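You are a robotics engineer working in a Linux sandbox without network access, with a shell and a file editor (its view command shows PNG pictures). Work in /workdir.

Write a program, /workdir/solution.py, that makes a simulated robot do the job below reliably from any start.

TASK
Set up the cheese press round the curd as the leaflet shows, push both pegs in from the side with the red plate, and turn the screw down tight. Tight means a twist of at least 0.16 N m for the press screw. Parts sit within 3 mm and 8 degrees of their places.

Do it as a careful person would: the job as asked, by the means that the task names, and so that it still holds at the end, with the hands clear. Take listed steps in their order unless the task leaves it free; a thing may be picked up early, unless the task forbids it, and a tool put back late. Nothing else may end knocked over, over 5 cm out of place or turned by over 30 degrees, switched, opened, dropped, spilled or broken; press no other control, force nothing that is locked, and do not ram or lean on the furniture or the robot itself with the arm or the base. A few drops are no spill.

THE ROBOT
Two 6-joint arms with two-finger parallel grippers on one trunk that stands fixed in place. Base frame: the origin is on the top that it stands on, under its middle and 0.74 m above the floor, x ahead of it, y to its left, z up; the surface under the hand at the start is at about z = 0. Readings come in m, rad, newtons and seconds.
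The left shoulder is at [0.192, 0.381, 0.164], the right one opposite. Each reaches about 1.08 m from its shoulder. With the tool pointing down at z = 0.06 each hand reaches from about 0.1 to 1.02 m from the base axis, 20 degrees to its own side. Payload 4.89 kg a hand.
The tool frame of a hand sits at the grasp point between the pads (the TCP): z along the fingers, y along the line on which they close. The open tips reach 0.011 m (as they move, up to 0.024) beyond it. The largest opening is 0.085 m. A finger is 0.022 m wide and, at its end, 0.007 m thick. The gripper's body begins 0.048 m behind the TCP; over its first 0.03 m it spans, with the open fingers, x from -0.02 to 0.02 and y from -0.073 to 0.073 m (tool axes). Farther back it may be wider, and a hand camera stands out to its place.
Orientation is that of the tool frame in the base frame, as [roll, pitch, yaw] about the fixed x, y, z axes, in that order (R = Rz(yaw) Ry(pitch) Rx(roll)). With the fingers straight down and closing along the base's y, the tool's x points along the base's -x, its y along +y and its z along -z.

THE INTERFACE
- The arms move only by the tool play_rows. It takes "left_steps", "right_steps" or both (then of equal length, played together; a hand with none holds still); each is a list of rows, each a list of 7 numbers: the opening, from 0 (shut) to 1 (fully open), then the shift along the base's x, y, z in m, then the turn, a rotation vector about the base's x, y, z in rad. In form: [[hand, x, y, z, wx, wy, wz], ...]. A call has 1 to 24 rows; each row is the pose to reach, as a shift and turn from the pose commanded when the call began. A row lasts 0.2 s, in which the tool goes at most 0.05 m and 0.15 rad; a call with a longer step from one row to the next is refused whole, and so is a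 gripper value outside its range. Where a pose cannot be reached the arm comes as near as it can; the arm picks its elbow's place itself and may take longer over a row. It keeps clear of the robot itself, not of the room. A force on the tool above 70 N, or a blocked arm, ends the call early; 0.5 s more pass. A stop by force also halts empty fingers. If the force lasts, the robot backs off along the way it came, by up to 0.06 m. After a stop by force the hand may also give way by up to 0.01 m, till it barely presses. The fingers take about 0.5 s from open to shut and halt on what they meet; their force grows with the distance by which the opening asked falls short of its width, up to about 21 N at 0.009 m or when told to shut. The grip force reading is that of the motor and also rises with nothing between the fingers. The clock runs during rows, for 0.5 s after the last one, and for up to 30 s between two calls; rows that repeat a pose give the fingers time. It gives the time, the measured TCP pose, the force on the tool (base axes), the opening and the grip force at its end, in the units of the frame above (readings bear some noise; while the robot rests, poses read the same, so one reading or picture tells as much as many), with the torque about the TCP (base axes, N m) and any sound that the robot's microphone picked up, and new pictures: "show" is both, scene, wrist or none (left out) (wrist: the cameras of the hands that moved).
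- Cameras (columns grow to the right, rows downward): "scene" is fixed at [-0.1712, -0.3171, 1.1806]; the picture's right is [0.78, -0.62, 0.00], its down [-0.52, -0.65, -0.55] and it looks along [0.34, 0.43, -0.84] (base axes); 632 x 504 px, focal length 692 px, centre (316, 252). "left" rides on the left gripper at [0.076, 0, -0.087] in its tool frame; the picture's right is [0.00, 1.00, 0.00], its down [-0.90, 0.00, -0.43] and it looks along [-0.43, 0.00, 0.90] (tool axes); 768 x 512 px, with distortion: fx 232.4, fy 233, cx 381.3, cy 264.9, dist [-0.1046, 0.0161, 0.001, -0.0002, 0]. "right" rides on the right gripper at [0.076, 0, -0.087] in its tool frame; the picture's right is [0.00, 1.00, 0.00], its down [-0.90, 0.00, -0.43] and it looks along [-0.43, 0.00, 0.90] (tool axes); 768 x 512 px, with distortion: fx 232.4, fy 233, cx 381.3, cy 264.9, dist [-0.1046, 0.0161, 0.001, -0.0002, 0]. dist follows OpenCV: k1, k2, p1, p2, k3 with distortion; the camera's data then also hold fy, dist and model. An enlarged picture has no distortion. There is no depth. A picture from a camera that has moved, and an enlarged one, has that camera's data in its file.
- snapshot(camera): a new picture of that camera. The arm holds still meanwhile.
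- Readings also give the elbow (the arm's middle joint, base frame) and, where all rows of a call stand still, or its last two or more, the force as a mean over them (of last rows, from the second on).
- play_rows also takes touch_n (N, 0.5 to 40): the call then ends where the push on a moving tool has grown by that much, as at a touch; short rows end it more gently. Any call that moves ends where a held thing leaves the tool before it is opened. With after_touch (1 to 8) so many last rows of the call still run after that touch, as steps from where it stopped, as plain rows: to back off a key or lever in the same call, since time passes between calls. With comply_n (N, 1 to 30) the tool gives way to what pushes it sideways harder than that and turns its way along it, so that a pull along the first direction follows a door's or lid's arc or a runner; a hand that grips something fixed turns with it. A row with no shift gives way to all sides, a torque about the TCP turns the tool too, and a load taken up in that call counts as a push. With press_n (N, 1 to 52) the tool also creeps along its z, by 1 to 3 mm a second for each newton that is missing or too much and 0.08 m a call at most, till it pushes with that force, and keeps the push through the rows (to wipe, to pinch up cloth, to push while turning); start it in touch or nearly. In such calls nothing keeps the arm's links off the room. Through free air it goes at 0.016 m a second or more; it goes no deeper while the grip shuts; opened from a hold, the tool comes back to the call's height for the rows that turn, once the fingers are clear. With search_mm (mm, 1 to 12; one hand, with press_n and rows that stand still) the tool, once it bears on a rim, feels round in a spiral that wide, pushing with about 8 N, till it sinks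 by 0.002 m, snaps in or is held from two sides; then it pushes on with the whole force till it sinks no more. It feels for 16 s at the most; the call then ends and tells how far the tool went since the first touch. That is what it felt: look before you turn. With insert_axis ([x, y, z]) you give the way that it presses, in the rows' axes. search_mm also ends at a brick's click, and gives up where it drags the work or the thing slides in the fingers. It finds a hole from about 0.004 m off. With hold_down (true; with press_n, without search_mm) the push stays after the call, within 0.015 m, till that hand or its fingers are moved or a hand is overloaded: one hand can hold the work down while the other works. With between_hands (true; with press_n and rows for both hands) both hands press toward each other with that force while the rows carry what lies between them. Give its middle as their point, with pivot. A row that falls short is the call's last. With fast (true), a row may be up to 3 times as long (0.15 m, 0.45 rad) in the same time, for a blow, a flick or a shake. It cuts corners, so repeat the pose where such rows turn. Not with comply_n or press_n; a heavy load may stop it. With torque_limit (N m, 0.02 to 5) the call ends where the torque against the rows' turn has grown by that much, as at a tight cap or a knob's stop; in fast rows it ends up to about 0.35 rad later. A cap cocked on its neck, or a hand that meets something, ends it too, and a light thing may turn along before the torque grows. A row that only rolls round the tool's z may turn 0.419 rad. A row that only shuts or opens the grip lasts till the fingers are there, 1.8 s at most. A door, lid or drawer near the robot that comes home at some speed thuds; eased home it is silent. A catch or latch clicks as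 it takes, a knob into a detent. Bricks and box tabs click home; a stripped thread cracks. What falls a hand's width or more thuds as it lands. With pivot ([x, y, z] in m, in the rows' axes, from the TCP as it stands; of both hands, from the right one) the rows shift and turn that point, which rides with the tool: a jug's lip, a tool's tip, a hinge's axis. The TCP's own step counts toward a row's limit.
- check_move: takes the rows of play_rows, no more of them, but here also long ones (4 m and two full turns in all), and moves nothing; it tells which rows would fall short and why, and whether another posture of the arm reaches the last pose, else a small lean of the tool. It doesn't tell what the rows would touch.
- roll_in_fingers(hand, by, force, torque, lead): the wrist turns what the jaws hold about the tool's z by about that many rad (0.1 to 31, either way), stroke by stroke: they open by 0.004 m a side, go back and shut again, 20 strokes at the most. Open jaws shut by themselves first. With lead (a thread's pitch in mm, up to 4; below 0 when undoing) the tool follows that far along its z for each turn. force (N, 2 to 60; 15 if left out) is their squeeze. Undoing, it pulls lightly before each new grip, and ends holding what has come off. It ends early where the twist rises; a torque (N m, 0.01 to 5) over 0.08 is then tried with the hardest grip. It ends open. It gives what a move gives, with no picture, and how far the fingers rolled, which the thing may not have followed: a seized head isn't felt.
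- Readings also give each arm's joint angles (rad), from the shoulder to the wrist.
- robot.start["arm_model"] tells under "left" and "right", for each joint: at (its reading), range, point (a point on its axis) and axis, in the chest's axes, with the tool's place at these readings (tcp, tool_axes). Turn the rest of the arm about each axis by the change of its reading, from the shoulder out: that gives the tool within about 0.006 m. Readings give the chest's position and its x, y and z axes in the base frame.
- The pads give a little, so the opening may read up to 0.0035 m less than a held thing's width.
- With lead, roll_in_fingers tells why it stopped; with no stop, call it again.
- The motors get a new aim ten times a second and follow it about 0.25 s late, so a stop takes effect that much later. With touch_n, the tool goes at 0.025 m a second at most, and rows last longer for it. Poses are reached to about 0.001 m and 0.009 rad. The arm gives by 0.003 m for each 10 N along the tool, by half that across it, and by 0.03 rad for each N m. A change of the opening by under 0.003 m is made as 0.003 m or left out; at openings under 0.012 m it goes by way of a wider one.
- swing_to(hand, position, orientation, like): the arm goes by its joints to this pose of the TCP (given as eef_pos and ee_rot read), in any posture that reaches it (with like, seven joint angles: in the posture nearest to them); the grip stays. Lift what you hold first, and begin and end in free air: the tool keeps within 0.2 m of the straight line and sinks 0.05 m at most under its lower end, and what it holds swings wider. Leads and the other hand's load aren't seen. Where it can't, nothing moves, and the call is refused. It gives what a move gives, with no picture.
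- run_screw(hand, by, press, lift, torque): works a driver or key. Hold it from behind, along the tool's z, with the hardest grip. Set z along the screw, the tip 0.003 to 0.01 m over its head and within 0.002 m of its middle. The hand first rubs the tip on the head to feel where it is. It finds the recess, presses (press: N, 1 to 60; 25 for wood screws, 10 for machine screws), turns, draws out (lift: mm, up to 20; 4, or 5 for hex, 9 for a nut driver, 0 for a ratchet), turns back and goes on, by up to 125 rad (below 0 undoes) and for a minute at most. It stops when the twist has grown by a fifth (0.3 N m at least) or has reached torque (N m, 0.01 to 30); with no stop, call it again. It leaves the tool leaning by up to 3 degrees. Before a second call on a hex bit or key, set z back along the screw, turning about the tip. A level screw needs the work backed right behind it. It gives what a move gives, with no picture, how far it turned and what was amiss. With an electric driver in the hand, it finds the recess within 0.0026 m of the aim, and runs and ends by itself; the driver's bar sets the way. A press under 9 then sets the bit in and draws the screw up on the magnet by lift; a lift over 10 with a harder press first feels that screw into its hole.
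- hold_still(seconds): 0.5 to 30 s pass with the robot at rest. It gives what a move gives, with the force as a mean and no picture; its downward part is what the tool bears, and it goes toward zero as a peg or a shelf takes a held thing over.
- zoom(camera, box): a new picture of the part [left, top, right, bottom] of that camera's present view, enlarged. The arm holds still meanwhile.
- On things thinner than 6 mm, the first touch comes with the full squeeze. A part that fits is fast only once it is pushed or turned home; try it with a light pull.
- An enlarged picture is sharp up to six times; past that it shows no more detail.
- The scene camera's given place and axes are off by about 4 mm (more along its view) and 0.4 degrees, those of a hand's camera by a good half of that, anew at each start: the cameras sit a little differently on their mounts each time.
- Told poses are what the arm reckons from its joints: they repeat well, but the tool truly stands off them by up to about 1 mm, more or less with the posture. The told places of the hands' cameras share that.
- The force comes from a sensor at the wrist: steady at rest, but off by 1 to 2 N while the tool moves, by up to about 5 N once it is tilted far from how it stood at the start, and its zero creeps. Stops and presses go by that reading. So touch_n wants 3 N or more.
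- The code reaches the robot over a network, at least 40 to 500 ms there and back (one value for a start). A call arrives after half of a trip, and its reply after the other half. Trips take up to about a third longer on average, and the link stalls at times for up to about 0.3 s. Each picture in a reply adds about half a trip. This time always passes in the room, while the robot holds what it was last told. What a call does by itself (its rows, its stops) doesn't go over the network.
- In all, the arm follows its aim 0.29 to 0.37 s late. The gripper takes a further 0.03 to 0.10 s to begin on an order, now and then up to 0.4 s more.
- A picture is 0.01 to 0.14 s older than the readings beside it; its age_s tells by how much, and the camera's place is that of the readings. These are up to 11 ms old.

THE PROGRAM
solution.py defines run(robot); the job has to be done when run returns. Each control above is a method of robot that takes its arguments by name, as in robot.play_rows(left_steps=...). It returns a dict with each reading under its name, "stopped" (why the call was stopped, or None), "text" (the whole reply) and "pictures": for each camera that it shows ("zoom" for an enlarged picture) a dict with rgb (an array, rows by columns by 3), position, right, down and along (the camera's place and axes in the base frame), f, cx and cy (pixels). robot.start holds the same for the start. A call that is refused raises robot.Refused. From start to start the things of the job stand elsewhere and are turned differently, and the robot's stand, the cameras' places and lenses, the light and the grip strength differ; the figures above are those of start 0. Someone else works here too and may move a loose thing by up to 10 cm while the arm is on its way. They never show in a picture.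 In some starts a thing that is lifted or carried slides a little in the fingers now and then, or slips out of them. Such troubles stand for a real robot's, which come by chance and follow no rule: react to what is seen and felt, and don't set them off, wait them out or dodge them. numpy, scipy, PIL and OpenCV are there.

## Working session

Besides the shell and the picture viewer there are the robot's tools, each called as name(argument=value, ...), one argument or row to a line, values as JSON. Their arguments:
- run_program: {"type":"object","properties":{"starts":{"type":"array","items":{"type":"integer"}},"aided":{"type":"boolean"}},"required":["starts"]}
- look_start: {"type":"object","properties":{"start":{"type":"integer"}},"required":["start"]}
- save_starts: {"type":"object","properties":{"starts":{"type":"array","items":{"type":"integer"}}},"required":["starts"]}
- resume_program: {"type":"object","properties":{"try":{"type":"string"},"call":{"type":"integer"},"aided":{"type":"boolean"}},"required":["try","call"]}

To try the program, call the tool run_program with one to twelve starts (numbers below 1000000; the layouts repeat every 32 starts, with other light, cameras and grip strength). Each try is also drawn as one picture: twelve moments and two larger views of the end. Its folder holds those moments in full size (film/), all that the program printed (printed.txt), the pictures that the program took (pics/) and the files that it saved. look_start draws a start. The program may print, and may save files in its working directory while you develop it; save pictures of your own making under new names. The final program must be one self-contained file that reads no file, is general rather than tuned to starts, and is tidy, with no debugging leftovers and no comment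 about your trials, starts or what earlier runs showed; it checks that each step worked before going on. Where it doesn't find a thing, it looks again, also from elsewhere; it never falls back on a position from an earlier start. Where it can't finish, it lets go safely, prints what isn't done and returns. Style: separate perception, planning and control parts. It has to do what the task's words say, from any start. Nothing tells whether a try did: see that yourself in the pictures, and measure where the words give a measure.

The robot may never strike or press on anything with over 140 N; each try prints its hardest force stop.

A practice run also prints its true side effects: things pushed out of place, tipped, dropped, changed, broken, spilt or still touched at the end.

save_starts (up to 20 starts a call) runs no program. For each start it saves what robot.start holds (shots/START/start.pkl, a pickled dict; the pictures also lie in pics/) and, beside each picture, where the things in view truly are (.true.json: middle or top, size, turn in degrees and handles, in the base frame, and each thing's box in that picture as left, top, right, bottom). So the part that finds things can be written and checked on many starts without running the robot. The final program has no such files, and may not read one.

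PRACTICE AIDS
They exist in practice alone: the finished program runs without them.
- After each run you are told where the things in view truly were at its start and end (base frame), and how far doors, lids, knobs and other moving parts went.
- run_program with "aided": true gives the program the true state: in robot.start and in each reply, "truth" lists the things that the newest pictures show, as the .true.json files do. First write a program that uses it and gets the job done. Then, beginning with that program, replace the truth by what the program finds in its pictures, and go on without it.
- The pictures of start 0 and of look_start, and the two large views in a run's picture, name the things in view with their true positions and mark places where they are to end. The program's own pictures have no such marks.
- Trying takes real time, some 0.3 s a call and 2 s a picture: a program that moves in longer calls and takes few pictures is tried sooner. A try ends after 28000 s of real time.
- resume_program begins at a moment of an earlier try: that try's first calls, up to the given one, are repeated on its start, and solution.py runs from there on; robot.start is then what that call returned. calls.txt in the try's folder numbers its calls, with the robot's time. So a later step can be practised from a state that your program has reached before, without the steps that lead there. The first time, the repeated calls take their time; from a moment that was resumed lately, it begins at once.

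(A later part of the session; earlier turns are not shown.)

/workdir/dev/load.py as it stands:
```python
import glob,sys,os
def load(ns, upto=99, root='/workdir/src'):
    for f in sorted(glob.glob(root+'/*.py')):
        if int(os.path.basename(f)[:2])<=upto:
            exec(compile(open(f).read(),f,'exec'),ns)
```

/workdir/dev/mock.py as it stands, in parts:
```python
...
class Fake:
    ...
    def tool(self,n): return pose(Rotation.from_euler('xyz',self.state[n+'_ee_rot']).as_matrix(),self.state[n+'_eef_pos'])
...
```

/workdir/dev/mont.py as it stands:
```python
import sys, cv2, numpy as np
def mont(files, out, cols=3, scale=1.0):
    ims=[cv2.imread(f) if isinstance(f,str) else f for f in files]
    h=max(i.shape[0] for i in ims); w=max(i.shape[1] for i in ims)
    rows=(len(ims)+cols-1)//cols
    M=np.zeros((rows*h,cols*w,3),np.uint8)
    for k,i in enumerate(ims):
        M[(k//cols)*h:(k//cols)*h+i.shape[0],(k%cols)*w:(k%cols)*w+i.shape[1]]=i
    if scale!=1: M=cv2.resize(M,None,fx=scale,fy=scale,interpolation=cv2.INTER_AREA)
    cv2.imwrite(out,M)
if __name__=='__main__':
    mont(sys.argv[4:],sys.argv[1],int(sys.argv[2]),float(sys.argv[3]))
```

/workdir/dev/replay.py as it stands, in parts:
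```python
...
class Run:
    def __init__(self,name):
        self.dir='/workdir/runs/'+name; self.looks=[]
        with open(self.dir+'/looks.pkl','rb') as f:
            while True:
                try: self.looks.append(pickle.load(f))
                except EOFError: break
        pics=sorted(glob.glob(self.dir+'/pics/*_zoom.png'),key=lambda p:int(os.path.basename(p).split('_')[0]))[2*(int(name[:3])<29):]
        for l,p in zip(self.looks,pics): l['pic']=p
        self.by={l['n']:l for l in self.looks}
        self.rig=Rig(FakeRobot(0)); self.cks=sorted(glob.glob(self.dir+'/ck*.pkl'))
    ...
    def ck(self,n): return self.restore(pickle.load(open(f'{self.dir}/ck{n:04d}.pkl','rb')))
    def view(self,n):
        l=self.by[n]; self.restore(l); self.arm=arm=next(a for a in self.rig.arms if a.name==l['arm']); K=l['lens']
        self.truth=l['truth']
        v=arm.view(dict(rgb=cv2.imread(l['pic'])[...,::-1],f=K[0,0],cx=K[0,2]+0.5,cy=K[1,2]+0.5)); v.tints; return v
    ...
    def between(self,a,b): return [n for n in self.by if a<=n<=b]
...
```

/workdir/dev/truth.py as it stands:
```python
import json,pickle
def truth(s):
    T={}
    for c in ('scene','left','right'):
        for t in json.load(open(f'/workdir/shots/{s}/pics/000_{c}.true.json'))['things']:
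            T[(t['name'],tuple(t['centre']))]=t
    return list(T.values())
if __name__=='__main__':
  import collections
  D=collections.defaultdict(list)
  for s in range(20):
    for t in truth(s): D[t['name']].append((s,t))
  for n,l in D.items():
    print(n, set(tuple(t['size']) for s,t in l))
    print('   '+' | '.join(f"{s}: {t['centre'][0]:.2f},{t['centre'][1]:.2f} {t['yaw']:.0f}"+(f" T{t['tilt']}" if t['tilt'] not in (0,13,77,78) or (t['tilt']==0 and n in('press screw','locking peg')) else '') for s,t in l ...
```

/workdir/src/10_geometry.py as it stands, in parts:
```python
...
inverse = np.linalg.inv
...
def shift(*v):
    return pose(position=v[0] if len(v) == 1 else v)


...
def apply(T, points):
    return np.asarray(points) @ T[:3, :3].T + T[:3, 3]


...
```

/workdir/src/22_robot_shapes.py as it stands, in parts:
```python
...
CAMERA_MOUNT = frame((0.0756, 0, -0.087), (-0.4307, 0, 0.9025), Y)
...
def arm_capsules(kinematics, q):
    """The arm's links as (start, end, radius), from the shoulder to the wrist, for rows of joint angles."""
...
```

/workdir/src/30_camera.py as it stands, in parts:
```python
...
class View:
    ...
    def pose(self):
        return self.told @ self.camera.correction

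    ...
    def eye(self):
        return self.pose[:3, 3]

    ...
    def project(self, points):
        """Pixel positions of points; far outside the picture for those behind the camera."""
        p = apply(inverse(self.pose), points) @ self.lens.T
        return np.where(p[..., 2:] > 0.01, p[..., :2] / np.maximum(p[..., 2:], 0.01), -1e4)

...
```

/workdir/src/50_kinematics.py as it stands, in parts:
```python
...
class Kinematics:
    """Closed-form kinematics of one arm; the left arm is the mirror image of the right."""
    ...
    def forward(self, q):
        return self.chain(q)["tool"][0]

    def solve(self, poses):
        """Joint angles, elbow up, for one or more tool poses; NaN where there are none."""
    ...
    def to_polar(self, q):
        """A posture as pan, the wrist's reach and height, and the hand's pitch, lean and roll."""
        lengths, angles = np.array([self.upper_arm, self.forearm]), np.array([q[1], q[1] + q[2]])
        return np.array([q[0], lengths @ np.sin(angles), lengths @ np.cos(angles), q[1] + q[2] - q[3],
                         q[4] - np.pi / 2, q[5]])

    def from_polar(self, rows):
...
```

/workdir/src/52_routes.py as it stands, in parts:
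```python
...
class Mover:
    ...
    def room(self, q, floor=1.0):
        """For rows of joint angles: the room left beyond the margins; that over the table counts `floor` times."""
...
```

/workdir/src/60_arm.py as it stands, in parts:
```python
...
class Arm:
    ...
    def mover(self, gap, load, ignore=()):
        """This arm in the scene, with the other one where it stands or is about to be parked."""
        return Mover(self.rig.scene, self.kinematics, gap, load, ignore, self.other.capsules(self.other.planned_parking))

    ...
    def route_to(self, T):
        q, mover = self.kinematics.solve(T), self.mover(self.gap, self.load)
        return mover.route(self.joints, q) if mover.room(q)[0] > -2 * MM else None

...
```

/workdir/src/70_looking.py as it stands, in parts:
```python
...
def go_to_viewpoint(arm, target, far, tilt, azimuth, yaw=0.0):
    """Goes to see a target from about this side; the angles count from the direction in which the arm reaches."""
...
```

```bash
cd /workdir; cat dev/offline.py; cat > /tmp/a.py <<'E'
exec(open('/workdir/dev/replay.py').read())
R=Run('035_start6')
ims=[]
for n in R.between(0,42):
    l=R.by[n]; print(n,l['arm'],np.round(l['state'][l['arm']+'_joint angles'],2))
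ns=[n for n in R.between(0,42) if R.by[n]['arm']=='left' and R.by[n]['state']['left_joint angles'][0]<-0.7]
print(ns)
for n in ns[-4:]:
    v=R.view(n); im=v.rgb.copy()
    for y in (0.5,0.55,0.6,0.65,0.7):
        p=v.project(np.array([[x,y,0] for x in np.linspace(-0.15,0.6,30)])); 
        for a in p: 
            if a[0]>-100: cv2.circle(im,(int(a[0]),int(a[1])),1,(255,0,0) if y!=0.6 else (255,255,0),-1)
    ims.append(im)
mont(ims,'/tmp/m.png',2,1)
E
python /tmp/a.py
```

```text
import sys,pickle,collections,time,types,os; sys.path.insert(0,'/workdir/dev')
from load import load; load(globals())
exec(open('/workdir/dev/devkit.py').read())
from mont import mont
from truth import truth as truth_of
class FakeRobot:
    class Refused(Exception): pass
    def __init__(self,s): self.start=pickle.load(open(f'/workdir/shots/{s}/start.pkl','rb'))
    def zoom(self,camera,box): return dict(pictures=dict(zoom=dict(rgb=self.start['pictures'][camera]['rgb'],f=194.6,cx=381.15,cy=265.4)))
def rig_of(s):
    rig=Rig(FakeRobot(s)); S=rig.scene
    if os.path.exists(f'/workdir/viz/found{s}.pkl'):
        for kind,T,sc in pickle.load(open(f'/workdir/viz/found{s}.pkl','rb'))[0]:
            next(t for t in S.parts+S.bystanders if t.kind==kind and t.T is None).T=T
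    fill_from_truth(S,truth_of(s)); return rig
1 left [0.25 0.08 0.   1.44 1.52 1.57 0.25]
2 right [-0.01  0.11  0.    1.41  1.52  1.57 -0.01]
4 left [ 0.25  0.11  0.    1.25  0.84  1.55 -2.49]
6 left [ 0.25 -0.38  0.    1.74  1.06  1.55 -2.42]
8 right [-0.    0.12  0.    1.25  0.84  1.41  2.46]
10 right [-0.01 -0.38  0.    1.74  1.07  1.4   2.4 ]
14 left [ 0.85 -0.29  0.    1.83  1.54  1.57  0.84]
16 left [0.48 0.01 0.   1.55 1.48 1.52 0.48]
18 left [0.14 0.2  0.   1.34 1.39 1.55 0.14]
20 left [ 0.15 -0.46  0.    1.93  1.47  1.57  0.15]
22 left [-0.42  0.11  0.    1.44  1.41  1.63 -0.42]
24 left [-0.74 -0.54  0.    1.97  1.43  1.57 -0.74]
26 left [-1.35 -0.36  0.    1.87  1.51  1.57 -1.34]
29 right [ 0.85 -0.29  0.    1.83  1.54  1.57  0.86]
31 right [0.48 0.02 0.   1.55 1.47 1.52 0.47]
33 right [0.14 0.2  0.   1.34 1.39 1.55 0.14]
35 right [ 0.15 -0.46  0.    1.93  1.47  1.57  0.15]
37 right [-0.42  0.11  0.    1.44  1.41  1.63 -0.42]
39 right [-0.75 -0.54  0.    1.97  1.43  1.57 -0.75]
41 right [-1.35 -0.36  0.    1.87  1.51  1.57 -1.35]
[24, 26]
```

View /tmp/m.png

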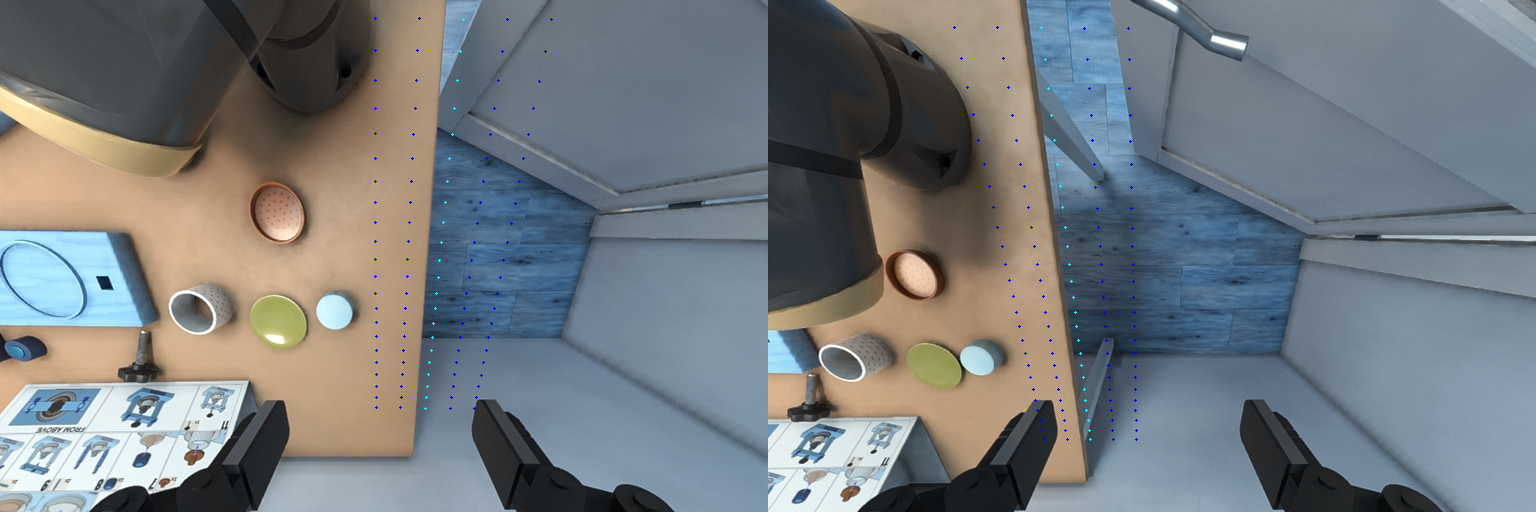

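```bash
cd /workdir; cat > /tmp/a.py <<'E'
exec(open('/workdir/dev/replay.py').read())
R=Run('035_start6')
def hit(v,px,z):
    r=v.pose[:3,:3]@np.linalg.inv(v.lens)@np.array([*px,1.]); return v.eye+r*(z-v.eye[2])/r[2]
v=R.view(26); print(v.eye)
for px in ((367,155),(533,236),(345,0)):
    print(px,hit(v,px,-0.73))
v2=R.view(24); print(v2.eye)
for px in ((440,130),(590,237)):
    print(px,hit(v2,px,-0.73))
# the planned path
rig=R.ck(460); arm=rig.arms[0]
l=R.by[458]; q0=np.array(l['state']['left_joint angles'])[Kinematics.JOINTS]; q1=arm.joints
print(q0,q1)
k=arm.kinematics
for t in np.linspace(0,1.3,14):
    a,b=k.to_polar(q0),k.to_polar(q1); q=k.from_polar((a+t*(b-a))[None])
    c=arm_capsules(k,q); print(round(t,1),np.round(q[0],2),np.round(c[1][1][0],3),np.round(c[2][1][0],3), np.round(arm.mover(0.085,None).room(q),3))
E
python /tmp/a.py; ls runs/035_start6/pics | sed -n '1,4p'; grep -a "^4[56][0-9] " runs/035_start6/calls.txt | head -3
```

```text
[0.18984959 0.72219109 0.42960159]
(367, 155) [-0.05893009  0.67703671 -0.73      ]
(533, 236) [ 0.20665076  1.34885903 -0.73      ]
(345, 0) [-0.4374071   0.61744345 -0.73      ]
[0.27377514 0.50509046 0.42875092]
(440, 130) [-0.04467663  0.71744085 -0.73      ]
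(590, 237) [ 0.29576796  1.36504256 -0.73      ]
[ 0.396 -0.812  2.169  1.368  1.454  1.648] [ 1.543 -0.431  1.785  1.292  1.955  2.065]
0.0 [ 0.4  -0.81  2.17  1.37  1.45  1.65] [-0.278  0.412  0.457] [-0.285  0.396  0.457] [0.089]
0.1 [ 0.51 -0.77  2.14  1.37  1.5   1.69] [-0.266  0.444  0.469] [-0.274  0.429  0.469] [0.071]
0.2 [ 0.63 -0.73  2.1   1.37  1.55  1.73] [-0.251  0.474  0.481] [-0.261  0.46   0.481] [0.048]
0.3 [ 0.74 -0.69  2.07  1.36  1.6   1.77] [-0.233  0.501  0.492] [-0.245  0.488  0.492] [0.03]
0.4 [ 0.85 -0.65  2.03  1.36  1.65  1.81] [-0.213  0.524  0.502] [-0.226  0.513  0.502] [0.017]
0.5 [ 0.97 -0.61  1.99  1.35  1.7   1.86] [-0.192  0.544  0.512] [-0.206  0.534  0.512] [0.008]
0.6 [ 1.08 -0.58  1.95  1.34  1.75  1.9 ] [-0.17   0.56   0.521] [-0.185  0.552  0.521] [0.003]
0.7 [ 1.2  -0.54  1.91  1.33  1.8   1.94] [-0.148  0.573  0.529] [-0.164  0.567  0.529] [0.002]
0.8 [ 1.31 -0.5   1.87  1.32  1.85  1.98] [-0.126  0.583  0.537] [-0.142  0.579  0.537] [0.005]
0.9 [ 1.43 -0.47  1.83  1.31  1.9   2.02] [-0.104  0.59   0.544] [-0.121  0.587  0.544] [0.012]
1.0 [ 1.54 -0.43  1.78  1.29  1.96  2.06] [-0.083  0.594  0.55 ] [-0.1    0.593  0.55 ] [0.016]
1.1 [ 1.66 -0.4   1.74  1.28  2.01  2.11] [-0.063  0.595  0.556] [-0.08   0.597  0.556] [0.013]
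1.2 [ 1.77 -0.36  1.69  1.26  2.06  2.15] [-0.045  0.594  0.562] [-0.062  0.598  0.562] [0.02]
1.3 [ 1.89 -0.32  1.65  1.24  2.11  2.19] [-0.029  0.592  0.567] [-0.045  0.597  0.567] [0.021]
000_left.json
000_left.png
000_right.json
000_right.png
450 956.8 s play_rows
451 959.7 s play_rows
452 961.3 s play_rows
```

```bash
cd /workdir; cat dev/mont.py; cat > /tmp/a.py <<'E'
exec(open('/workdir/dev/replay.py').read())
done={}; ims=[]
for d in sorted(glob.glob('runs/0[23]*_start*'),reverse=True):
    s=int(d.split('start')[1])
    if s in done or not os.path.exists(d+'/looks.pkl') or int(d[5:8])<29: continue
    try: R=Run(d[5:])
    except Exception as e: continue
    ns=[n for n in R.by if n<60 and R.by[n]['arm']=='left' and abs(R.by[n]['state']['left_joint angles'][0]+1.35)<0.02 and 'pic' in R.by[n]]
    if not ns: continue
    edge=R.looks[-1]['edge']
    if edge==0.45: continue
    v=R.view(ns[0]); im=v.rgb.copy(); done[s]=(d,edge)
    F=np.array([-0.06,edge+0.107,-0.73]); H=np.array([0.207,edge+0.78,-0.73])
    for a,b,c in ((F,H,(255,0,0)),(F,F+0.9*Z,(255,0,0)),(np.array([0,edge,0]),np.array([0.6,edge,0]),(255,255,0))):
        for p in v.project(np.linspace(a,b,40)):
            if p[0]>-100: cv2.circle(im,(int(p[0]),int(p[1])),2,c,-1)
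    im=im[:340,150:680].copy(); cv2.putText(im,f'{s} {edge:.3f}',(5,330),0,1,(0,255,0),2)
    ims.append(im[...,::-1])
print(done)
mont(ims,'/tmp/m.png',4,0.7)
E
python /tmp/a.py
```

```text
import sys, cv2, numpy as np
def mont(files, out, cols=3, scale=1.0):
    ims=[cv2.imread(f) if isinstance(f,str) else f for f in files]
    h=max(i.shape[0] for i in ims); w=max(i.shape[1] for i in ims)
    rows=(len(ims)+cols-1)//cols
    M=np.zeros((rows*h,cols*w,3),np.uint8)
    for k,i in enumerate(ims):
        M[(k//cols)*h:(k//cols)*h+i.shape[0],(k%cols)*w:(k%cols)*w+i.shape[1]]=i
    if scale!=1: M=cv2.resize(M,None,fx=scale,fy=scale,interpolation=cv2.INTER_AREA)
    cv2.imwrite(out,M)
if __name__=='__main__':
    mont(sys.argv[4:],sys.argv[1],int(sys.argv[2]),float(sys.argv[3]))
{9: ('runs/035_start9', np.float64(0.5700000000000001)), 6: ('runs/035_start6', np.float64(0.5700000000000001)), 4: ('runs/035_start4', np.float64(0.5750000000000002)), 2: ('runs/035_start2', np.float64(0.5750000000000002)), 18: ('runs/035_start18', np.float64(0.675)), 17: ('runs/035_start17', np.float64(0.4750000000000001)), 15: ('runs/035_start15', np.float64(0.4750000000000001)), 10: ('runs/035_start10', np.float64(0.5750000000000002)), 5: ('runs/034_start5', np.float64(0.4750000000000001)), 8: ('runs/032_start8', np.float64(0.4750000000000001)), 3: ('runs/032_start3', np.float64(0.875)), 14: ('runs/032_start14', np.float64(0.7750000000000001)), 1: ('runs/032_start1', np.float64(0.5750000000000002)), 0: ('runs/032_start0', np.float64(0.875))}
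```

View /tmp/m.png

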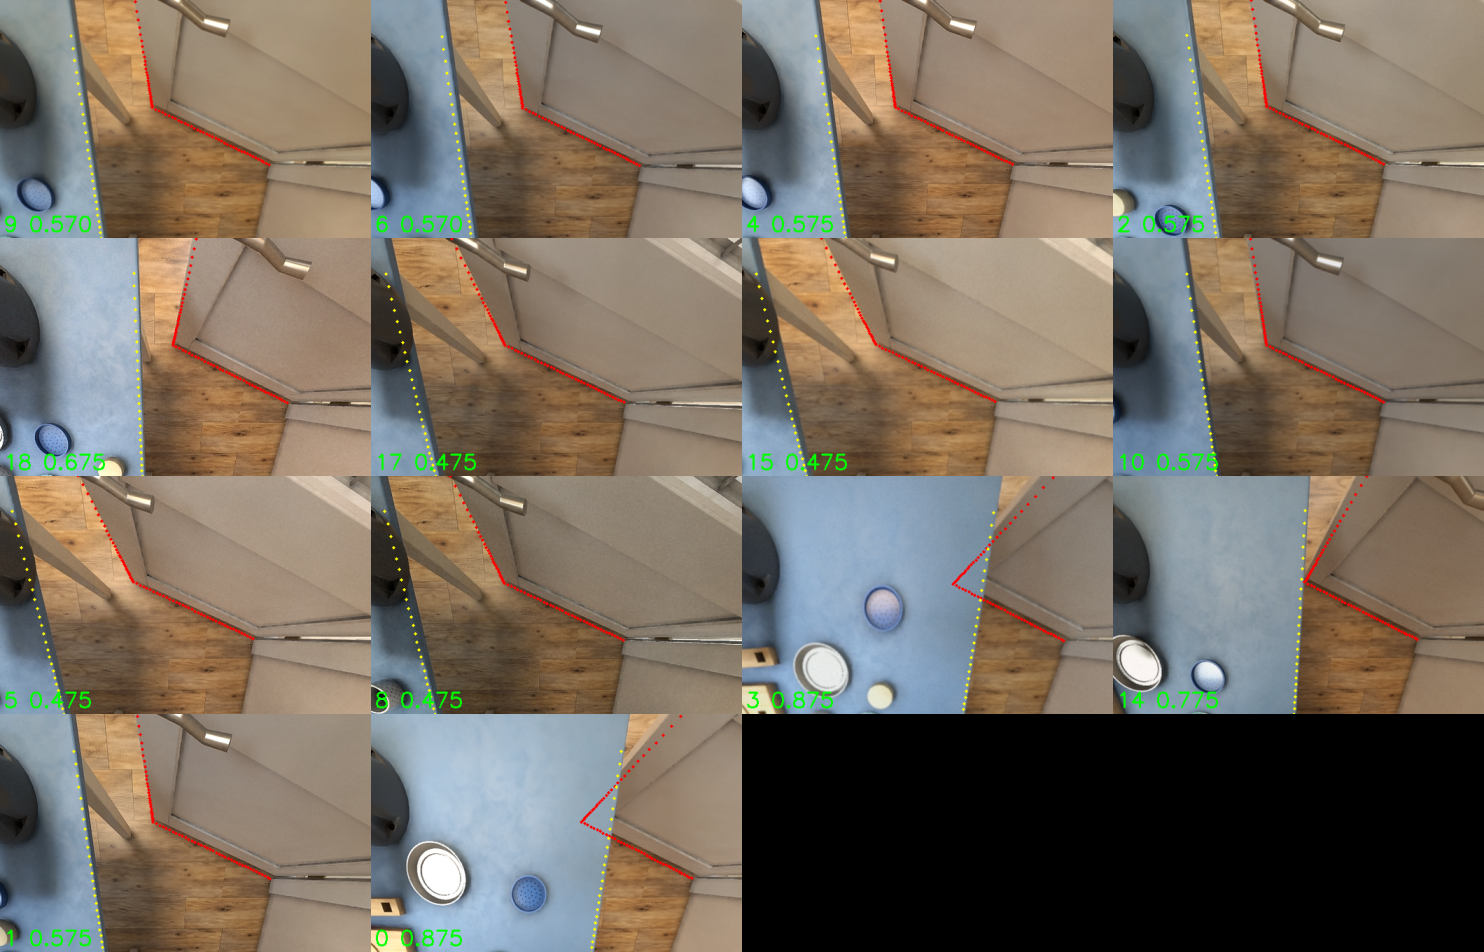

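```bash
cd /workdir; cat > /tmp/a.py <<'E'
exec(open('/workdir/dev/replay.py').read())
R=Run('035_start6')
rig=R.ck(460); arm=rig.arms[0]; k=arm.kinematics
print(arm.tool.round(3), rig.state['left_elbow'], rig.state['left_force'])
for dz in (0,-0.02,-0.042,-0.06,-0.08):
    q=k.solve(shift(dz*Z)@arm.tool)[None]
    c=arm_capsules(k,q); print(dz,np.round(q[0],2),np.round(c[1][1][0],3),np.round(c[2][1][0],3), np.round(arm.mover(0.085,None).room(q),3))
R.view(458); arm=R.rig.arms[0]
# replay the choice of viewpoint
def travel(T,speed=1.0):
    legs=arm.route_to(T); print('goal',T[:3,3].round(3),np.round(k.solve(T),2))
    for leg in legs:
        for q in leg[::max(1,len(leg)//6)]:
            c=arm_capsules(k,q[None]); print(np.round(q,2),np.round(c[1][1][0],3),k.forward(q)[:3,3].round(3))
    return True
arm.travel=travel
go_to_viewpoint(arm,np.array([0.14,0.14,0.015]),0.38,0.5,-1.6)
E
python /tmp/a.py
```

```text
[[-0.803 -0.465  0.372  0.025]
 [-0.476  0.877  0.069  0.128]
 [-0.359 -0.122 -0.925  0.404]
 [ 0.     0.     0.     1.   ]] [0.048, 0.597, 0.5502] [-0.3, 1.4, -0.1]
0 [ 1.54 -0.43  1.79  1.29  1.95  2.07] [-0.083  0.594  0.55 ] [-0.1    0.593  0.55 ] [0.016]
-0.02 [ 1.54 -0.44  1.84  1.34  1.95  2.07] [-0.083  0.597  0.549] [-0.1    0.597  0.549] [0.014]
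-0.042 [ 1.54 -0.45  1.9   1.39  1.95  2.07] [-0.083  0.6    0.547] [-0.1    0.6    0.547] [0.013]
-0.06 [ 1.54 -0.45  1.95  1.44  1.95  2.07] [-0.083  0.602  0.546] [-0.1    0.601  0.546] [0.012]
-0.08 [ 1.54 -0.45  2.    1.49  1.95  2.07] [-0.083  0.603  0.546] [-0.1    0.602  0.546] [0.012]
goal [0.024 0.128 0.357] [ 1.55 -0.45  1.92  1.41  1.96  2.06]
[ 0.4  -0.81  2.17  1.37  1.45  1.65] [-0.278  0.412  0.457] [0.161 0.202 0.3  ]
[ 0.4  -0.79  2.07  1.29  1.45  1.65] [-0.271  0.409  0.464] [0.161 0.202 0.336]
[ 0.4  -0.76  1.97  1.22  1.45  1.65] [-0.263  0.405  0.473] [0.161 0.202 0.371]
[ 0.4  -0.72  1.87  1.15  1.45  1.65] [-0.253  0.401  0.482] [0.161 0.202 0.406]
[ 0.4  -0.69  1.76  1.08  1.45  1.65] [-0.242  0.397  0.493] [0.161 0.202 0.442]
[ 0.4  -0.64  1.64  1.01  1.45  1.65] [-0.229  0.391  0.504] [0.161 0.202 0.477]
[ 0.4  -0.61  1.56  0.96  1.45  1.65] [-0.219  0.387  0.512] [0.161 0.202 0.5  ]
[ 0.59 -0.57  1.55  0.98  1.54  1.72] [-0.208  0.433  0.522] [0.144 0.193 0.498]
[ 0.78 -0.53  1.54  1.    1.62  1.79] [-0.189  0.473  0.532] [0.127 0.182 0.497]
[ 0.98 -0.48  1.52  1.01  1.71  1.86] [-0.165  0.507  0.541] [0.107 0.169 0.498]
[ 1.17 -0.44  1.5   1.03  1.79  1.93] [-0.137  0.533  0.549] [0.084 0.155 0.5  ]
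[ 1.37 -0.39  1.48  1.04  1.88  2.  ] [-0.108  0.551  0.557] [0.056 0.14  0.504]
[ 1.55 -0.35  1.45  1.04  1.96  2.06] [-0.082  0.562  0.563] [0.024 0.128 0.51 ]
[ 1.55 -0.37  1.53  1.1   1.96  2.06] [-0.082  0.572  0.56 ] [0.024 0.128 0.486]
[ 1.55 -0.39  1.61  1.16  1.96  2.06] [-0.082  0.58   0.556] [0.024 0.128 0.463]
[ 1.55 -0.41  1.68  1.21  1.96  2.06] [-0.083  0.587  0.553] [0.024 0.128 0.439]
[ 1.55 -0.43  1.75  1.27  1.96  2.06] [-0.083  0.593  0.551] [0.024 0.128 0.416]
[ 1.55 -0.44  1.82  1.32  1.96  2.06] [-0.083  0.597  0.549] [0.024 0.128 0.392]
[ 1.55 -0.45  1.89  1.38  1.96  2.06] [-0.083  0.601  0.547] [0.024 0.128 0.368]
```

```bash
cd /workdir; cat > /tmp/a.py <<'E'
exec(open('/workdir/dev/replay.py').read())
import json
ims=[]
for name in ('035_start6','035_start17','032_start0','035_start18'):
    R=Run(name)
    ns=[n for n in R.by if n<70 and R.by[n]['arm']=='right' and abs(R.by[n]['state']['right_joint angles'][0]+1.35)<0.02]
    v=R.view(ns[0]); im=v.rgb.copy()
    for x in (-0.3,-0.2,-0.1,0):
      for y in np.arange(-1.3,-0.2,0.1):
        p=v.project(np.array([x,y,0.]))
        if p[0]>-100: cv2.circle(im,(int(p[0]),int(p[1])),2,(255,0,0) if abs(y+1)>0.01 else (255,255,0),-1)
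    ims.append(im[...,::-1])
mont(ims,'/tmp/m.png',2,0.8)
E
python /tmp/a.py
```

```text
(no output)
```

View /tmp/m.png

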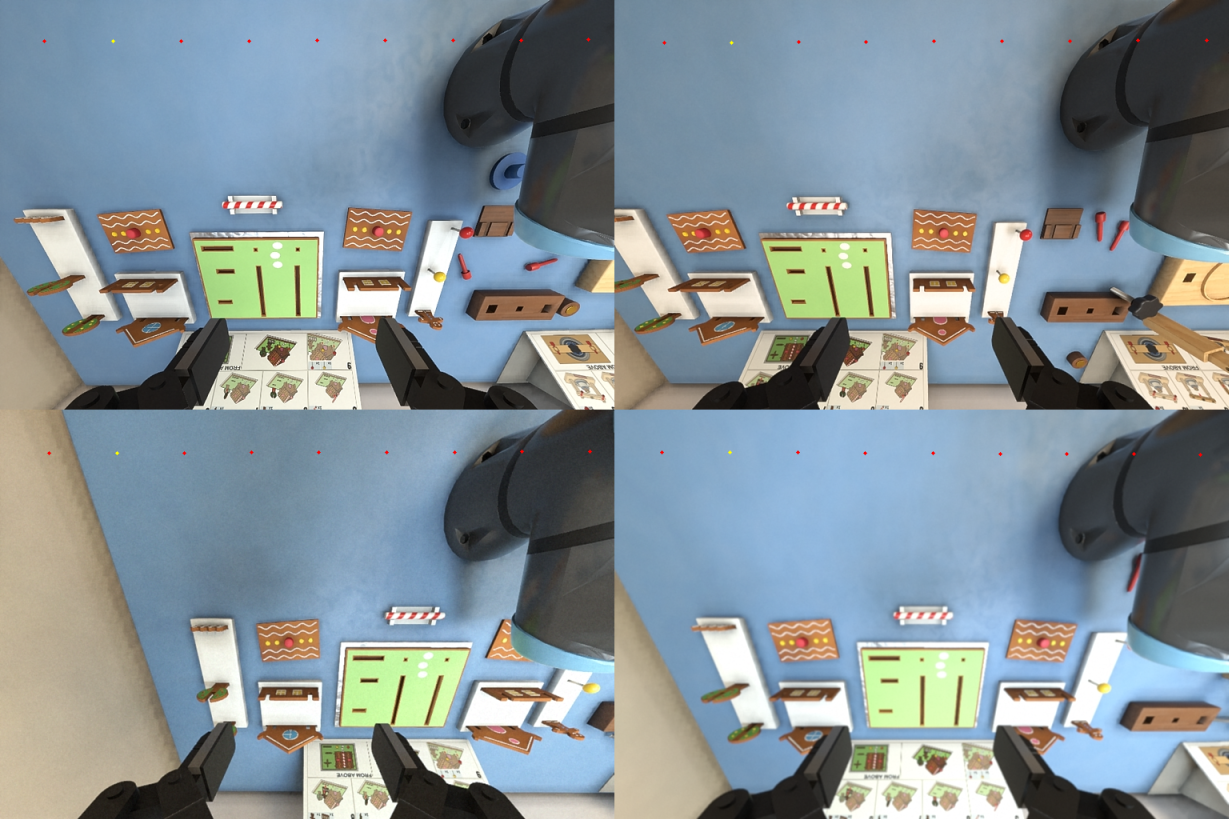

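```bash
cd /workdir; cat > /tmp/a.py <<'E'
exec(open('/workdir/dev/replay.py').read())
import json
# pictures of any run in which the right camera sees the corner behind the table's right end
best=[]
for d in sorted(glob.glob('runs/03*_start*')):
    if not os.path.exists(d+'/looks.pkl'): continue
    try: R=Run(d[5:])
    except Exception: continue
    edge=R.looks[-1]['edge']
    if edge==0.45: continue
    for l in R.looks:
        if l['arm']!='right' or 'pic' not in l or l['lens'][0,0]>400: continue
        s=l['state']; T=pose(Rotation.from_euler('xyz',s['right_ee_rot']).as_matrix(),s['right_eef_pos'])@CAMERA_MOUNT
        P=np.array([[x,edge-1.85,z] for x in (-0.2,-0.4,-0.6) for z in (-0.5,-0.2,0.1)])
        p=apply(inverse(T),P)@l['lens'].T; px=p[:,:2]/p[:,2:]
        ok=((p[:,2]>0)&(px>0).all(1)&(px<[768,512]).all(1)).sum()
        if ok: best.append((ok,d,l['n'],edge))
best.sort(reverse=True); print(best[:8])
ims=[]
for ok,d,n,edge in best[:4]:
    v=Run(d[5:]).view(n); im=v.rgb.copy()
    for x in np.arange(-0.8,0.01,0.1):
      for dy,c in ((1.94,(255,255,0)),(1.84,(0,255,0)),(1.74,(0,255,255))):
        p=v.project(np.array([x,edge-dy,-0.74]))
        if p[0]>-100: cv2.circle(im,(int(p[0]),int(p[1])),2,c,-1)
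    ims.append(im[...,::-1])
mont(ims,'/tmp/m.png',2,0.8)
E
python /tmp/a.py
```

```text
[(np.int64(9), 'runs/035_start4', 251, np.float64(0.5750000000000002)), (np.int64(9), 'runs/035_start4', 248, np.float64(0.5750000000000002)), (np.int64(9), 'runs/035_start4', 247, np.float64(0.5750000000000002)), (np.int64(9), 'runs/035_start18', 8, np.float64(0.675)), (np.int64(9), 'runs/032_start3', 8, np.float64(0.875)), (np.int64(9), 'runs/032_start14', 8, np.float64(0.7750000000000001)), (np.int64(9), 'runs/032_start0', 4, np.float64(0.875)), (np.int64(7), 'runs/035_start9', 339, np.float64(0.5700000000000001))]
```

View /tmp/m.png

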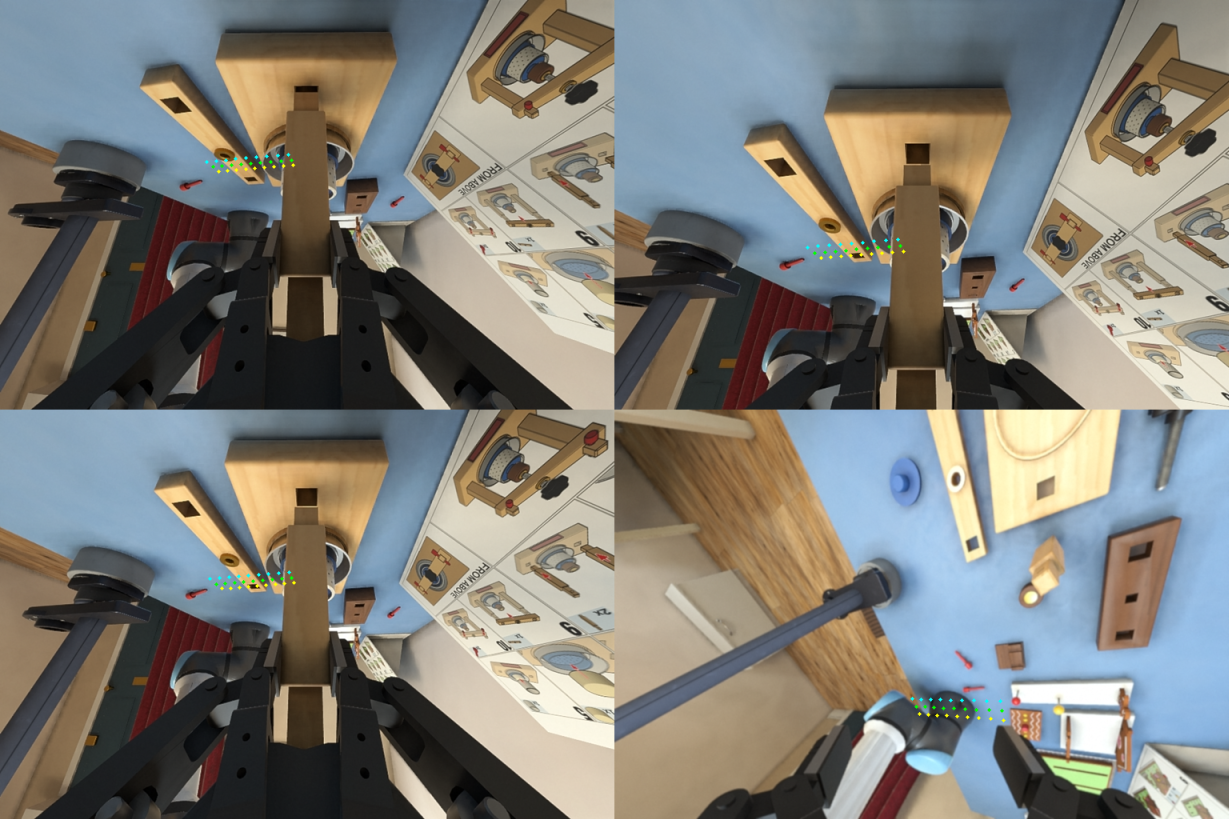

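```bash
cd /workdir; awk -F'[][ ]' '$2>=325 && $2<=405' runs/035_start18/log.txt | cut -c1-150; cat dev/why.py; cat src/24_parts.py | sed -n 1,133p
```

```text
[325 623s c170]     go touch 5 -> False off[-0.1  0.2 -0.3] F[ 0.2 -1.   0.1] gap 33.6
[326 625s c170]     grip gap 15.7 f43.9
[329 628s c170]     held peg 0.94 d[-0.3  0.1  0.4] r[  1. -13.  -8.] e[ 0.2 -0.1 -0.5]
[332 633s c170]     held peg 0.95 d[-0.5  0.1  0.5] r[  1. -20.  -7.] e[ 0.8 -0.5 -0.5]
[332 633s c170]     refit base 0.84 v2 d[0. 0. 0.] r0 e[-0.3 -0.9  1.2]
[333 633s c174]     relocate_press True
[333 633s c174]     refit post 0.85 v2 d[ 0.2 -0.4 -0. ] r82 e[ 0.4 -1.4  0.7]
[333 633s c174]     refit beam 0.66 v2 d[-0.7  0.  -0. ] r0 e[-0.6 -1.1  0.3]
[336 638s c174]     held peg 0.95 d[-0.2  0.1  0.1] r[  0. -21.  -6.] e[ 0.2 -0.5 -0.2]
[336 638s c174]     refit base 0.84 v2 d[0. 0. 0.] r0 e[-0.  -1.1 -0.4]
[337 638s c178]     relocate_press True
[337 638s c178]     refit post 0.64 v2 d[-1.   0.2 -0. ] r16 e[-0.9 -1.   0.5]
[337 638s c178]     refit beam 0.75 v2 d[0.4 0.5 0. ] r1 e[-0.4 -0.4  0.2]
[339 650s c178]     go touch 5 -> False off[-0.2  0.5 -0.3] F[-1.9 -0.1  0.6] gap 15.7
[339 650s c178]   pushed peg [-0.7  0.6  3.8]
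[343 655s c178]     refit peg 0.89 v1 d[-1.5 -0.1 -0.7] r11 e[ 0.4 -0.6 -0. ]
[343 655s c178]   seat peg True [ 0.8  1.1 14.7]
[344 655s c178]     refit post 0.79 v1 d[0.9 0.5 0. ] r101 e[-0.1 -0.5  0.5]
[344 655s c179]     refit beam 0.91 v1 d[ 0.6 -0.1  0.1] r0 e[ 0.1 -0.5  0.3]
[344 655s c179]     refit peg 0.91 v1 d[ 0.1 -0.  -0.1] r0 e[ 0.5 -0.6 -0.2]
[344 655s c179]   peg gap 1.3
[344 655s c179] -- push_home 
[345 658s c179]     grip gap 0.0 f35.8
[348 664s c179]     go touch 4 -> False off[-0.  -0.3  0. ] F[-1.7 -0.5  0.6] gap 0.0
[352 672s c179]     refit post 0.80 v1 d[0.3 0.3 0. ] r2 e[ 0.3 -0.3  0.6]
[352 672s c179]     refit beam 0.84 v1 d[ 0.3  0.1 -0. ] r2 e[0.4 0.6 0.2]
[352 672s c180]     refit peg 0.93 v1 d[ 0.6  0.4 -0.2] r11 e[ 0.3 -0.3 -0.3]
[352 672s c180]   peg gap -0.1
[352 672s c186] == peg peg left cost 7.28 g2.00 w16/23 tilt 16 side -1 at [ 0.152 -0.334  0.006] park -2.1
[358 699s c187]     refit peg 0.96 v1 d[-0.8  0.3  0.8] r3 e[-1.   1.   1.3]
[359 699s c187]   TEXT  would meet the robot's body; short by 0.018 m and 0.0 rad) right_eef_pos: [-0.0627, -0.8532, 0.3423] right_ee_rot: [3.138, 0.0
[359 700s c187]   SHORT [ 2.7  5.9 20.2] [1.23 0.6  1.56 2.39 1.39 1.31]
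[360 702s c187] TROUBLE the left arm could not go all the way
[362 709s c196] == peg peg left cost 9.06 g2.80 w16/23 tilt 16 side -1 at [ 0.151 -0.334  0.007] park -2.1
[367 730s c198]     refit peg 0.96 v1 d[ 0.1 -0.2 -0.7] r2 e[-0.9  0.8  0.5]
[368 730s c198]   TEXT  would meet the robot's body; short by 0.017 m and 0.0 rad) right_eef_pos: [-0.0632, -0.8539, 0.3416] right_ee_rot: [3.142, -0.
[368 731s c198]   SHORT [ 2.1  6.3 22.6] [ 1.23  0.6   1.56  2.38  1.39 -1.84]
[369 732s c198] TROUBLE the left arm could not go all the way
[370 735s c207] == peg peg left cost 10.86 g2.80 w8/26 tilt 6 side None at [ 0.151 -0.334  0.007] park -2.1
[373 748s c207]     refit peg 0.95 v1 d[-0.1  0.3 -0.1] r2 e[-1.   1.1  0.4]
[375 750s c207]     refit peg 0.96 v1 d[-0.2 -0.2  0.1] r0 e[-1.2  0.9  0.5]
[377 754s c207]     go touch 5 -> False off[0.3 0.3 0.3] F[-0.7  0.   0.8] gap 25.2
[378 756s c207]     grip gap 7.7 f44.3
[380 758s c207]   STOP play_rows stopped in row 4 (left hand): the held thing left the tool; the commanded pose is now the measured one
[381 761s c207]     grip gap 0.0 f31.4
[381 761s c207] TROUBLE the peg slipped out of the left hand
[382 764s c207] -- look_again [ 0.15  -0.334  0.067]
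[395 806s c209]     refit rest 0.58 v3 d[ 0.5 -0.2  0.4] r4 
[395 806s c210] |     found | peg 0.92 [ 0.07 -0.32]
[395 806s c211] |     found | rest 0.57 [ 0.26 -0.24]
[395 806s c216] == peg None
[395 806s c216] TROUBLE no way was found to take the peg
[395 806s c216] -- look_again [ 0.067 -0.321  0.007]
[404 839s c217]     refit rest 0.55 v3 d[-0.2 -0.3  0.4] r2 
[404 839s c218] |     found | rest 0.54 [ 0.26 -0.24]
[404 839s c224] == peg None
[404 839s c224] TROUBLE no way was found to take the peg
[404 839s c224] -- look_again [ 0.067 -0.321  0.006]
exec(open('/workdir/dev/offline.py').read())
def setq(arm,q):
    a=np.array(arm.rig.state[arm.name+'_joint angles'],float); a[Kinematics.JOINTS]=q; arm.rig.state[arm.name+'_joint angles']=a
def draw_top(S,c,r=0.17,px=420):
    im=np.full((px,px,3),255,np.uint8); P=lambda p:((np.asarray(p)[...,:2]-c[:2])/r*px/2+px/2)[...,::-1].astype(np.int32)
    if S.clutter is not None:
        g=np.stack(np.meshgrid(np.linspace(-r,r,px)+c[0],np.linspace(-r,r,px)+c[1],[0.004],indexing='ij'),-1).reshape(-1,3)
        im[(ndimage.map_coordinates(S.clutter,((g-S.LOW)/S.CELL).T,order=1,mode='nearest')<0).reshape(px,px)]=(200,230,200)
    for t in S.known():
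        for so in t.body.solids: cv2.polylines(im,[cv2.convexHull(P(apply(t.T,so.hull)))],True,(0,0,0),1)
        cv2.putText(im,t.kind,tuple(map(int,P(t.middle))),0,0.4,(255,0,0))
    for b in ((0.06,0.42),(0.06,-0.42)): cv2.circle(im,tuple(map(int,P(b))),int(0.078/r*px/2),(0,0,255))
    return im
def blame(m,T):
    q=m.kinematics.solve(T[None])
    if np.isnan(q).any(): return -1,'ik'
    c,r,mg=m.spheres(q); room=m.room(q,8)[0]; need=r+mg; best=(9,'')
    for t in m.scene.known(m.ignore):
        d=t.body.depth(apply(inverse(t.T),c[0]))-need; i=np.argmin(d); best=min(best,(d[i],f'{t.kind}#{i-45}r{r[i]*1000:.0f}'))
    d=8*(c[0,:,2]-need); i=np.argmin(d); best=min(best,(d[i],f'floor#{i-45}'))
    return room,(best[1] if abs(best[0]-room)<1e-3 else 'robot/clutter')
if __name__=='__main__':
  ims=[]
  for spec in sys.argv[1:]:
    s,want=spec.split(','); rig=rig_of(int(s)); S=rig.scene
    for arm in rig.arms: setq(arm,arm.parking())
    for kind in KIT[1:]:
        things=[t for t in S.parts if t.kind==kind and not t.fitted and t.T is not None]; places=open_places(S,kind)
        if kind==want:
            for th in things:
                if plan_transfer(rig.arms,[th],places): continue
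                res=[]
                for arm in rig.arms:
                    for g in grasps_for(kind):
                        T=th.T
                        if kind not in FOLDS and abs(T[2,2])<0.9: T=frame(T[:3,3],T[:3,2],Z)
                        tools=T@symmetries(kind)@g.T; tools=tools[(tools[:,2,2]<-0.35)&(np.abs(tools[:,2,1])<0.4)]
                        for tl in tools:
                            m=arm.mover(g.gap,None,[th]); w=min([blame(m,tl@shift(0,0,-b)) for b in (0,0.03,0.075)]+[blame(arm.mover(g.width,None,[th]),tl)])
                            res.append((round(w[0]*1000,1),w[1],arm.name,round(g.cost,2)))
                print(s,kind,np.round(th.middle,3),*sorted(res,reverse=True)[:5]); ims.append(draw_top(S,th.middle))
            break
        th=things[0]; th.T=places[0].T; th.fitted=True; th.side=places[0].side
  mont(ims,'/workdir/viz/a.png',4,1)
# ======================================================================================
# The kit: each part's shape in millimetres, with z up as it stands in the finished press
# ======================================================================================


def profile(colour, *vertices, **options):
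    return Lathe([tuple(MM * v for v in vertex) for vertex in vertices], colour, **options)


def plank(half_x, half_y, low, high, colour="wood", x=0.0, y=0.0, radius=0.0, bevel=None, place=None):
    return Block(MM * np.array([x - half_x, y - half_y, low]), MM * np.array([x + half_x, y + half_y, high]),
                 colour, MM * radius, bevel and tuple(MM * v for v in bevel), place)


def tipped(degrees, axis=X):
    return turn(axis, np.radians(degrees))


BASE_TOP, POST_SPAN = 0.036, 0.088
POST_FOOT, POST_SHOULDER, POST_HOLE = 0.024, 0.143, 0.171
BEAM_SIDE, PEG_SHAFT, PEG_LENGTH = 0.018, 0.0452, 0.0612
SCREW_KNOB, SCREW_PITCH = 0.08, 1.75 * MM
CURD_WIDTH = 0.056

# The drainer's floor mirrors the lamps, so it is given no colour.
BODIES = {
    "base": Body([plank(118, 68, 0, 36, radius=3), plank(40, 0.4, 6, 30, "red", y=-68),
                  profile("wood", (52, 36), (56.8, 36), (56, 40.8), (53.4, 40.8), (52, 38))],
                 [plank(9, 10.1, 11, 36, x=x) for x in (-88, 88)]),
    "dish": Body([profile("steel", (0, 0), (50, 0), (58, 24), (55.8, 24), (48.6, 3.8), (42, 3.8), (41.2, 7.9),
                          (39.8, 7.9), (38.8, 3.8), (0, 3.8))]),
    "drainer": Body([profile("blue", (34.1, 0), (38, 0), (38, 18), (35.3, 18), (34.1, 16), (34.1, 5)),
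                     profile(None, (0, 0), (36, 0), (36, 5), (0, 5))]),
    "curd": Body([profile("cream", (0, 0), (28, 0, 3.9), (28, 36, 3.9), (0, 36))]),
    "hoop": Body([profile("white", (29.8, 0), (33.4, 0), (33.4, 51.8, 0.8), (29.8, 51.8))]),
    "follower": Body([profile("blue", (0, 0), (29.4, 0), (29.4, 10), (11, 10), (11, 30.5), (9.6, 33), (0, 33))]),
    "block": Body([profile("brown", (0, 11.7), (11.5, 11.7), (12, 0), (20, 0), (19.7, 24, 2.5), (0, 24)),
                   profile("brass", (0, 24), (11, 24), (11, 25.6), (0, 25.6))]),
    "post": Body([plank(14, 15, 24, 143, radius=2), plank(8.7, 9.8, 0, 24), plank(9, 10, 143, 191, bevel=(1.9, 2.4))],
                 [profile(None, (0, -10), (4.1, -10), (4.1, 10), (0, 10), place=shift(POST_HOLE * Z) @ tipped(90))]),
    "beam": Body([plank(112, 18, 0, 23.5, radius=2),
                  profile("brass", (6.4, 23.5), (14, 23.5), (14, 28.2), (7.8, 28.2), (6.4, 26.2))],
                 [plank(9.3, 10.3, 0, 23.5, x=x) for x in (-88, 88)]
                 + [profile(None, (0, -1), (6.3, -1), (6.3, 30), (0, 30))]),
    "peg": Body([profile("red", (0, 0), (2.35, 0), (3.82, 4.5), (3.82, 45.2), (7.82, 45.2), (7.82, 58.4, 1), (6.6, 61.2),
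                         (0, 61.2))], spacing=1.5 * MM),
    "screw": Body([profile("steel", (0, 0), (4.85, 0), (4.85, 2.4), (5.6, 3.3), (5.6, 60.5), (0, 60.5), roughness=1.8),
                   profile("black", (0, 60.5), (9.7, 60.5), (9.7, 68.5), (20, 71.9), (0, 71.9)),
                   Star(25.55 * MM, 71.9 * MM, 88.1 * MM, 4 * MM, 6, 2.15 * MM, "black")], spacing=2 * MM),
    "leaflet": Body([plank(210, 152, -1, 0, "paper", y=152, place=shift(-0.0965 * Y) @ tipped(60.6)),
                     plank(210, 73, 0, 80, None, y=23), plank(210, 42, 80, 160, None, y=38),
                     plank(210, 12, 160, 230, None, y=47)], spacing=10 * MM),
    "holder": Body([plank(88, 32, 0, 34, "brown", radius=2)], spacing=5 * MM),
    "rest": Body([plank(34, 30, 0, 5, "brown"), plank(34, 14, 5, 14, "brown", y=10)]),
    "saucer": Body([profile("green", (0, 0), (44, 0), (45.5, 8), (0, 8))]),
}

KIT = ("base", "dish", "drainer", "curd", "hoop", "follower", "block", "post", "post", "beam", "peg", "peg", "screw")
BYSTANDERS = ("leaflet", "leaflet", "holder", "rest", "saucer")

# How many equal turns about z leave a thing the same; the others are round.
FOLDS = {"base": 1, "post": 2, "beam": 2, "leaflet": 1, "holder": 2, "rest": 1}
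REVERSIBLE = ("curd", "hoop")

# The ways in which a thing can rest besides upright.
TOPPLED = {"curd": [tipped(90)], "hoop": [tipped(90)], "block": [tipped(90), tipped(180)],
           "follower": [tipped(132), tipped(180)], "post": [tipped(90), tipped(90, Y)], "beam": [tipped(90)],
           "peg": [tipped(83.7), tipped(180)], "screw": [tipped(75.3), tipped(180)]}


@lru_cache(None)
def skin_of(kind):
    """Points on a thing's outside, with their normals and colours."""
    body = BODIES[kind]
    return body.skin(np.clip(body.radius / 14, 2 * MM, 20 * MM))


def lowest_point(kind, T):
    body = BODIES[kind]
    ridges = body.ridges
    return (apply(T, ridges.point)[:, 2] - ridges.radius).min()


def set_down(kind, R, floor=0.0):
    """The pose of a thing so turned, with its middle over the origin and its lowest point on a floor."""
    T = R @ shift(-BODIES[kind].middle)
    return shift((floor - lowest_point(kind, T)) * Z) @ T


@lru_cache(None)
def rests_of(kind):
    """The poses in which a thing rests on the bare table."""
    return [set_down(kind, R) for R in [np.eye(4)] + TOPPLED.get(kind, [])]


@lru_cache(None)
def perches_of(kind):
    """Poses, roughly, in which a thing that has fallen may lie on other things or lean against them."""
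    if kind not in KIT[1:]:
        return []
    turns = [np.eye(4)] + TOPPLED.get(kind, [])
    slopes = [tipped(slope, Y if kind == "beam" else X) @ R for slope in (-50, -32, -15, 15, 32, 50) for R in turns[:3]]
    return ([set_down(kind, R, floor) for floor in (0.018, 0.038, 0.06, 0.085) for R in turns]
            + [set_down(kind, R, floor) for floor in (0.0, 0.036) for R in slopes])


def levelled(kind, T):
    """The pose nearest to T, about the same middle, in which a thing would rest on a level surface."""
    up = T[2, :3]
    if kind in FOLDS:
        ups = np.vstack([np.eye(3), -np.eye(3)])
    else:
        heights = {sign * rest[2, 2] for rest in rests_of(kind) for sign in ((1, -1) if kind in REVERSIBLE else (1,))}
        ups = np.array([np.append(np.sqrt(1 - min(z * z, 1)) * unit(up[:2] + 1e-9), z) for z in heights])
    return T @ turn_about(BODIES[kind].middle, swing(ups[np.argmax(ups @ up)], up))


def leans(kind, T):
    """Whether a thing stands otherwise than it would on a level surface."""
    return not close_to(T, levelled(kind, T), np.inf, 0.05)


def symmetries(kind):
    """The turns that leave a thing the same."""
    count = FOLDS.get(kind, 24)
    turns = [turn(Z, 2 * np.pi * k / count) for k in range(count)]
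    if kind in REVERSIBLE:
        turns += [T @ turn_about(BODIES[kind].middle, np.pi * X) for T in turns]
    return np.array(turns)


def corners_of(body, T):
    return apply(T, list(itertools.product(*zip(body.low, body.high))))
```

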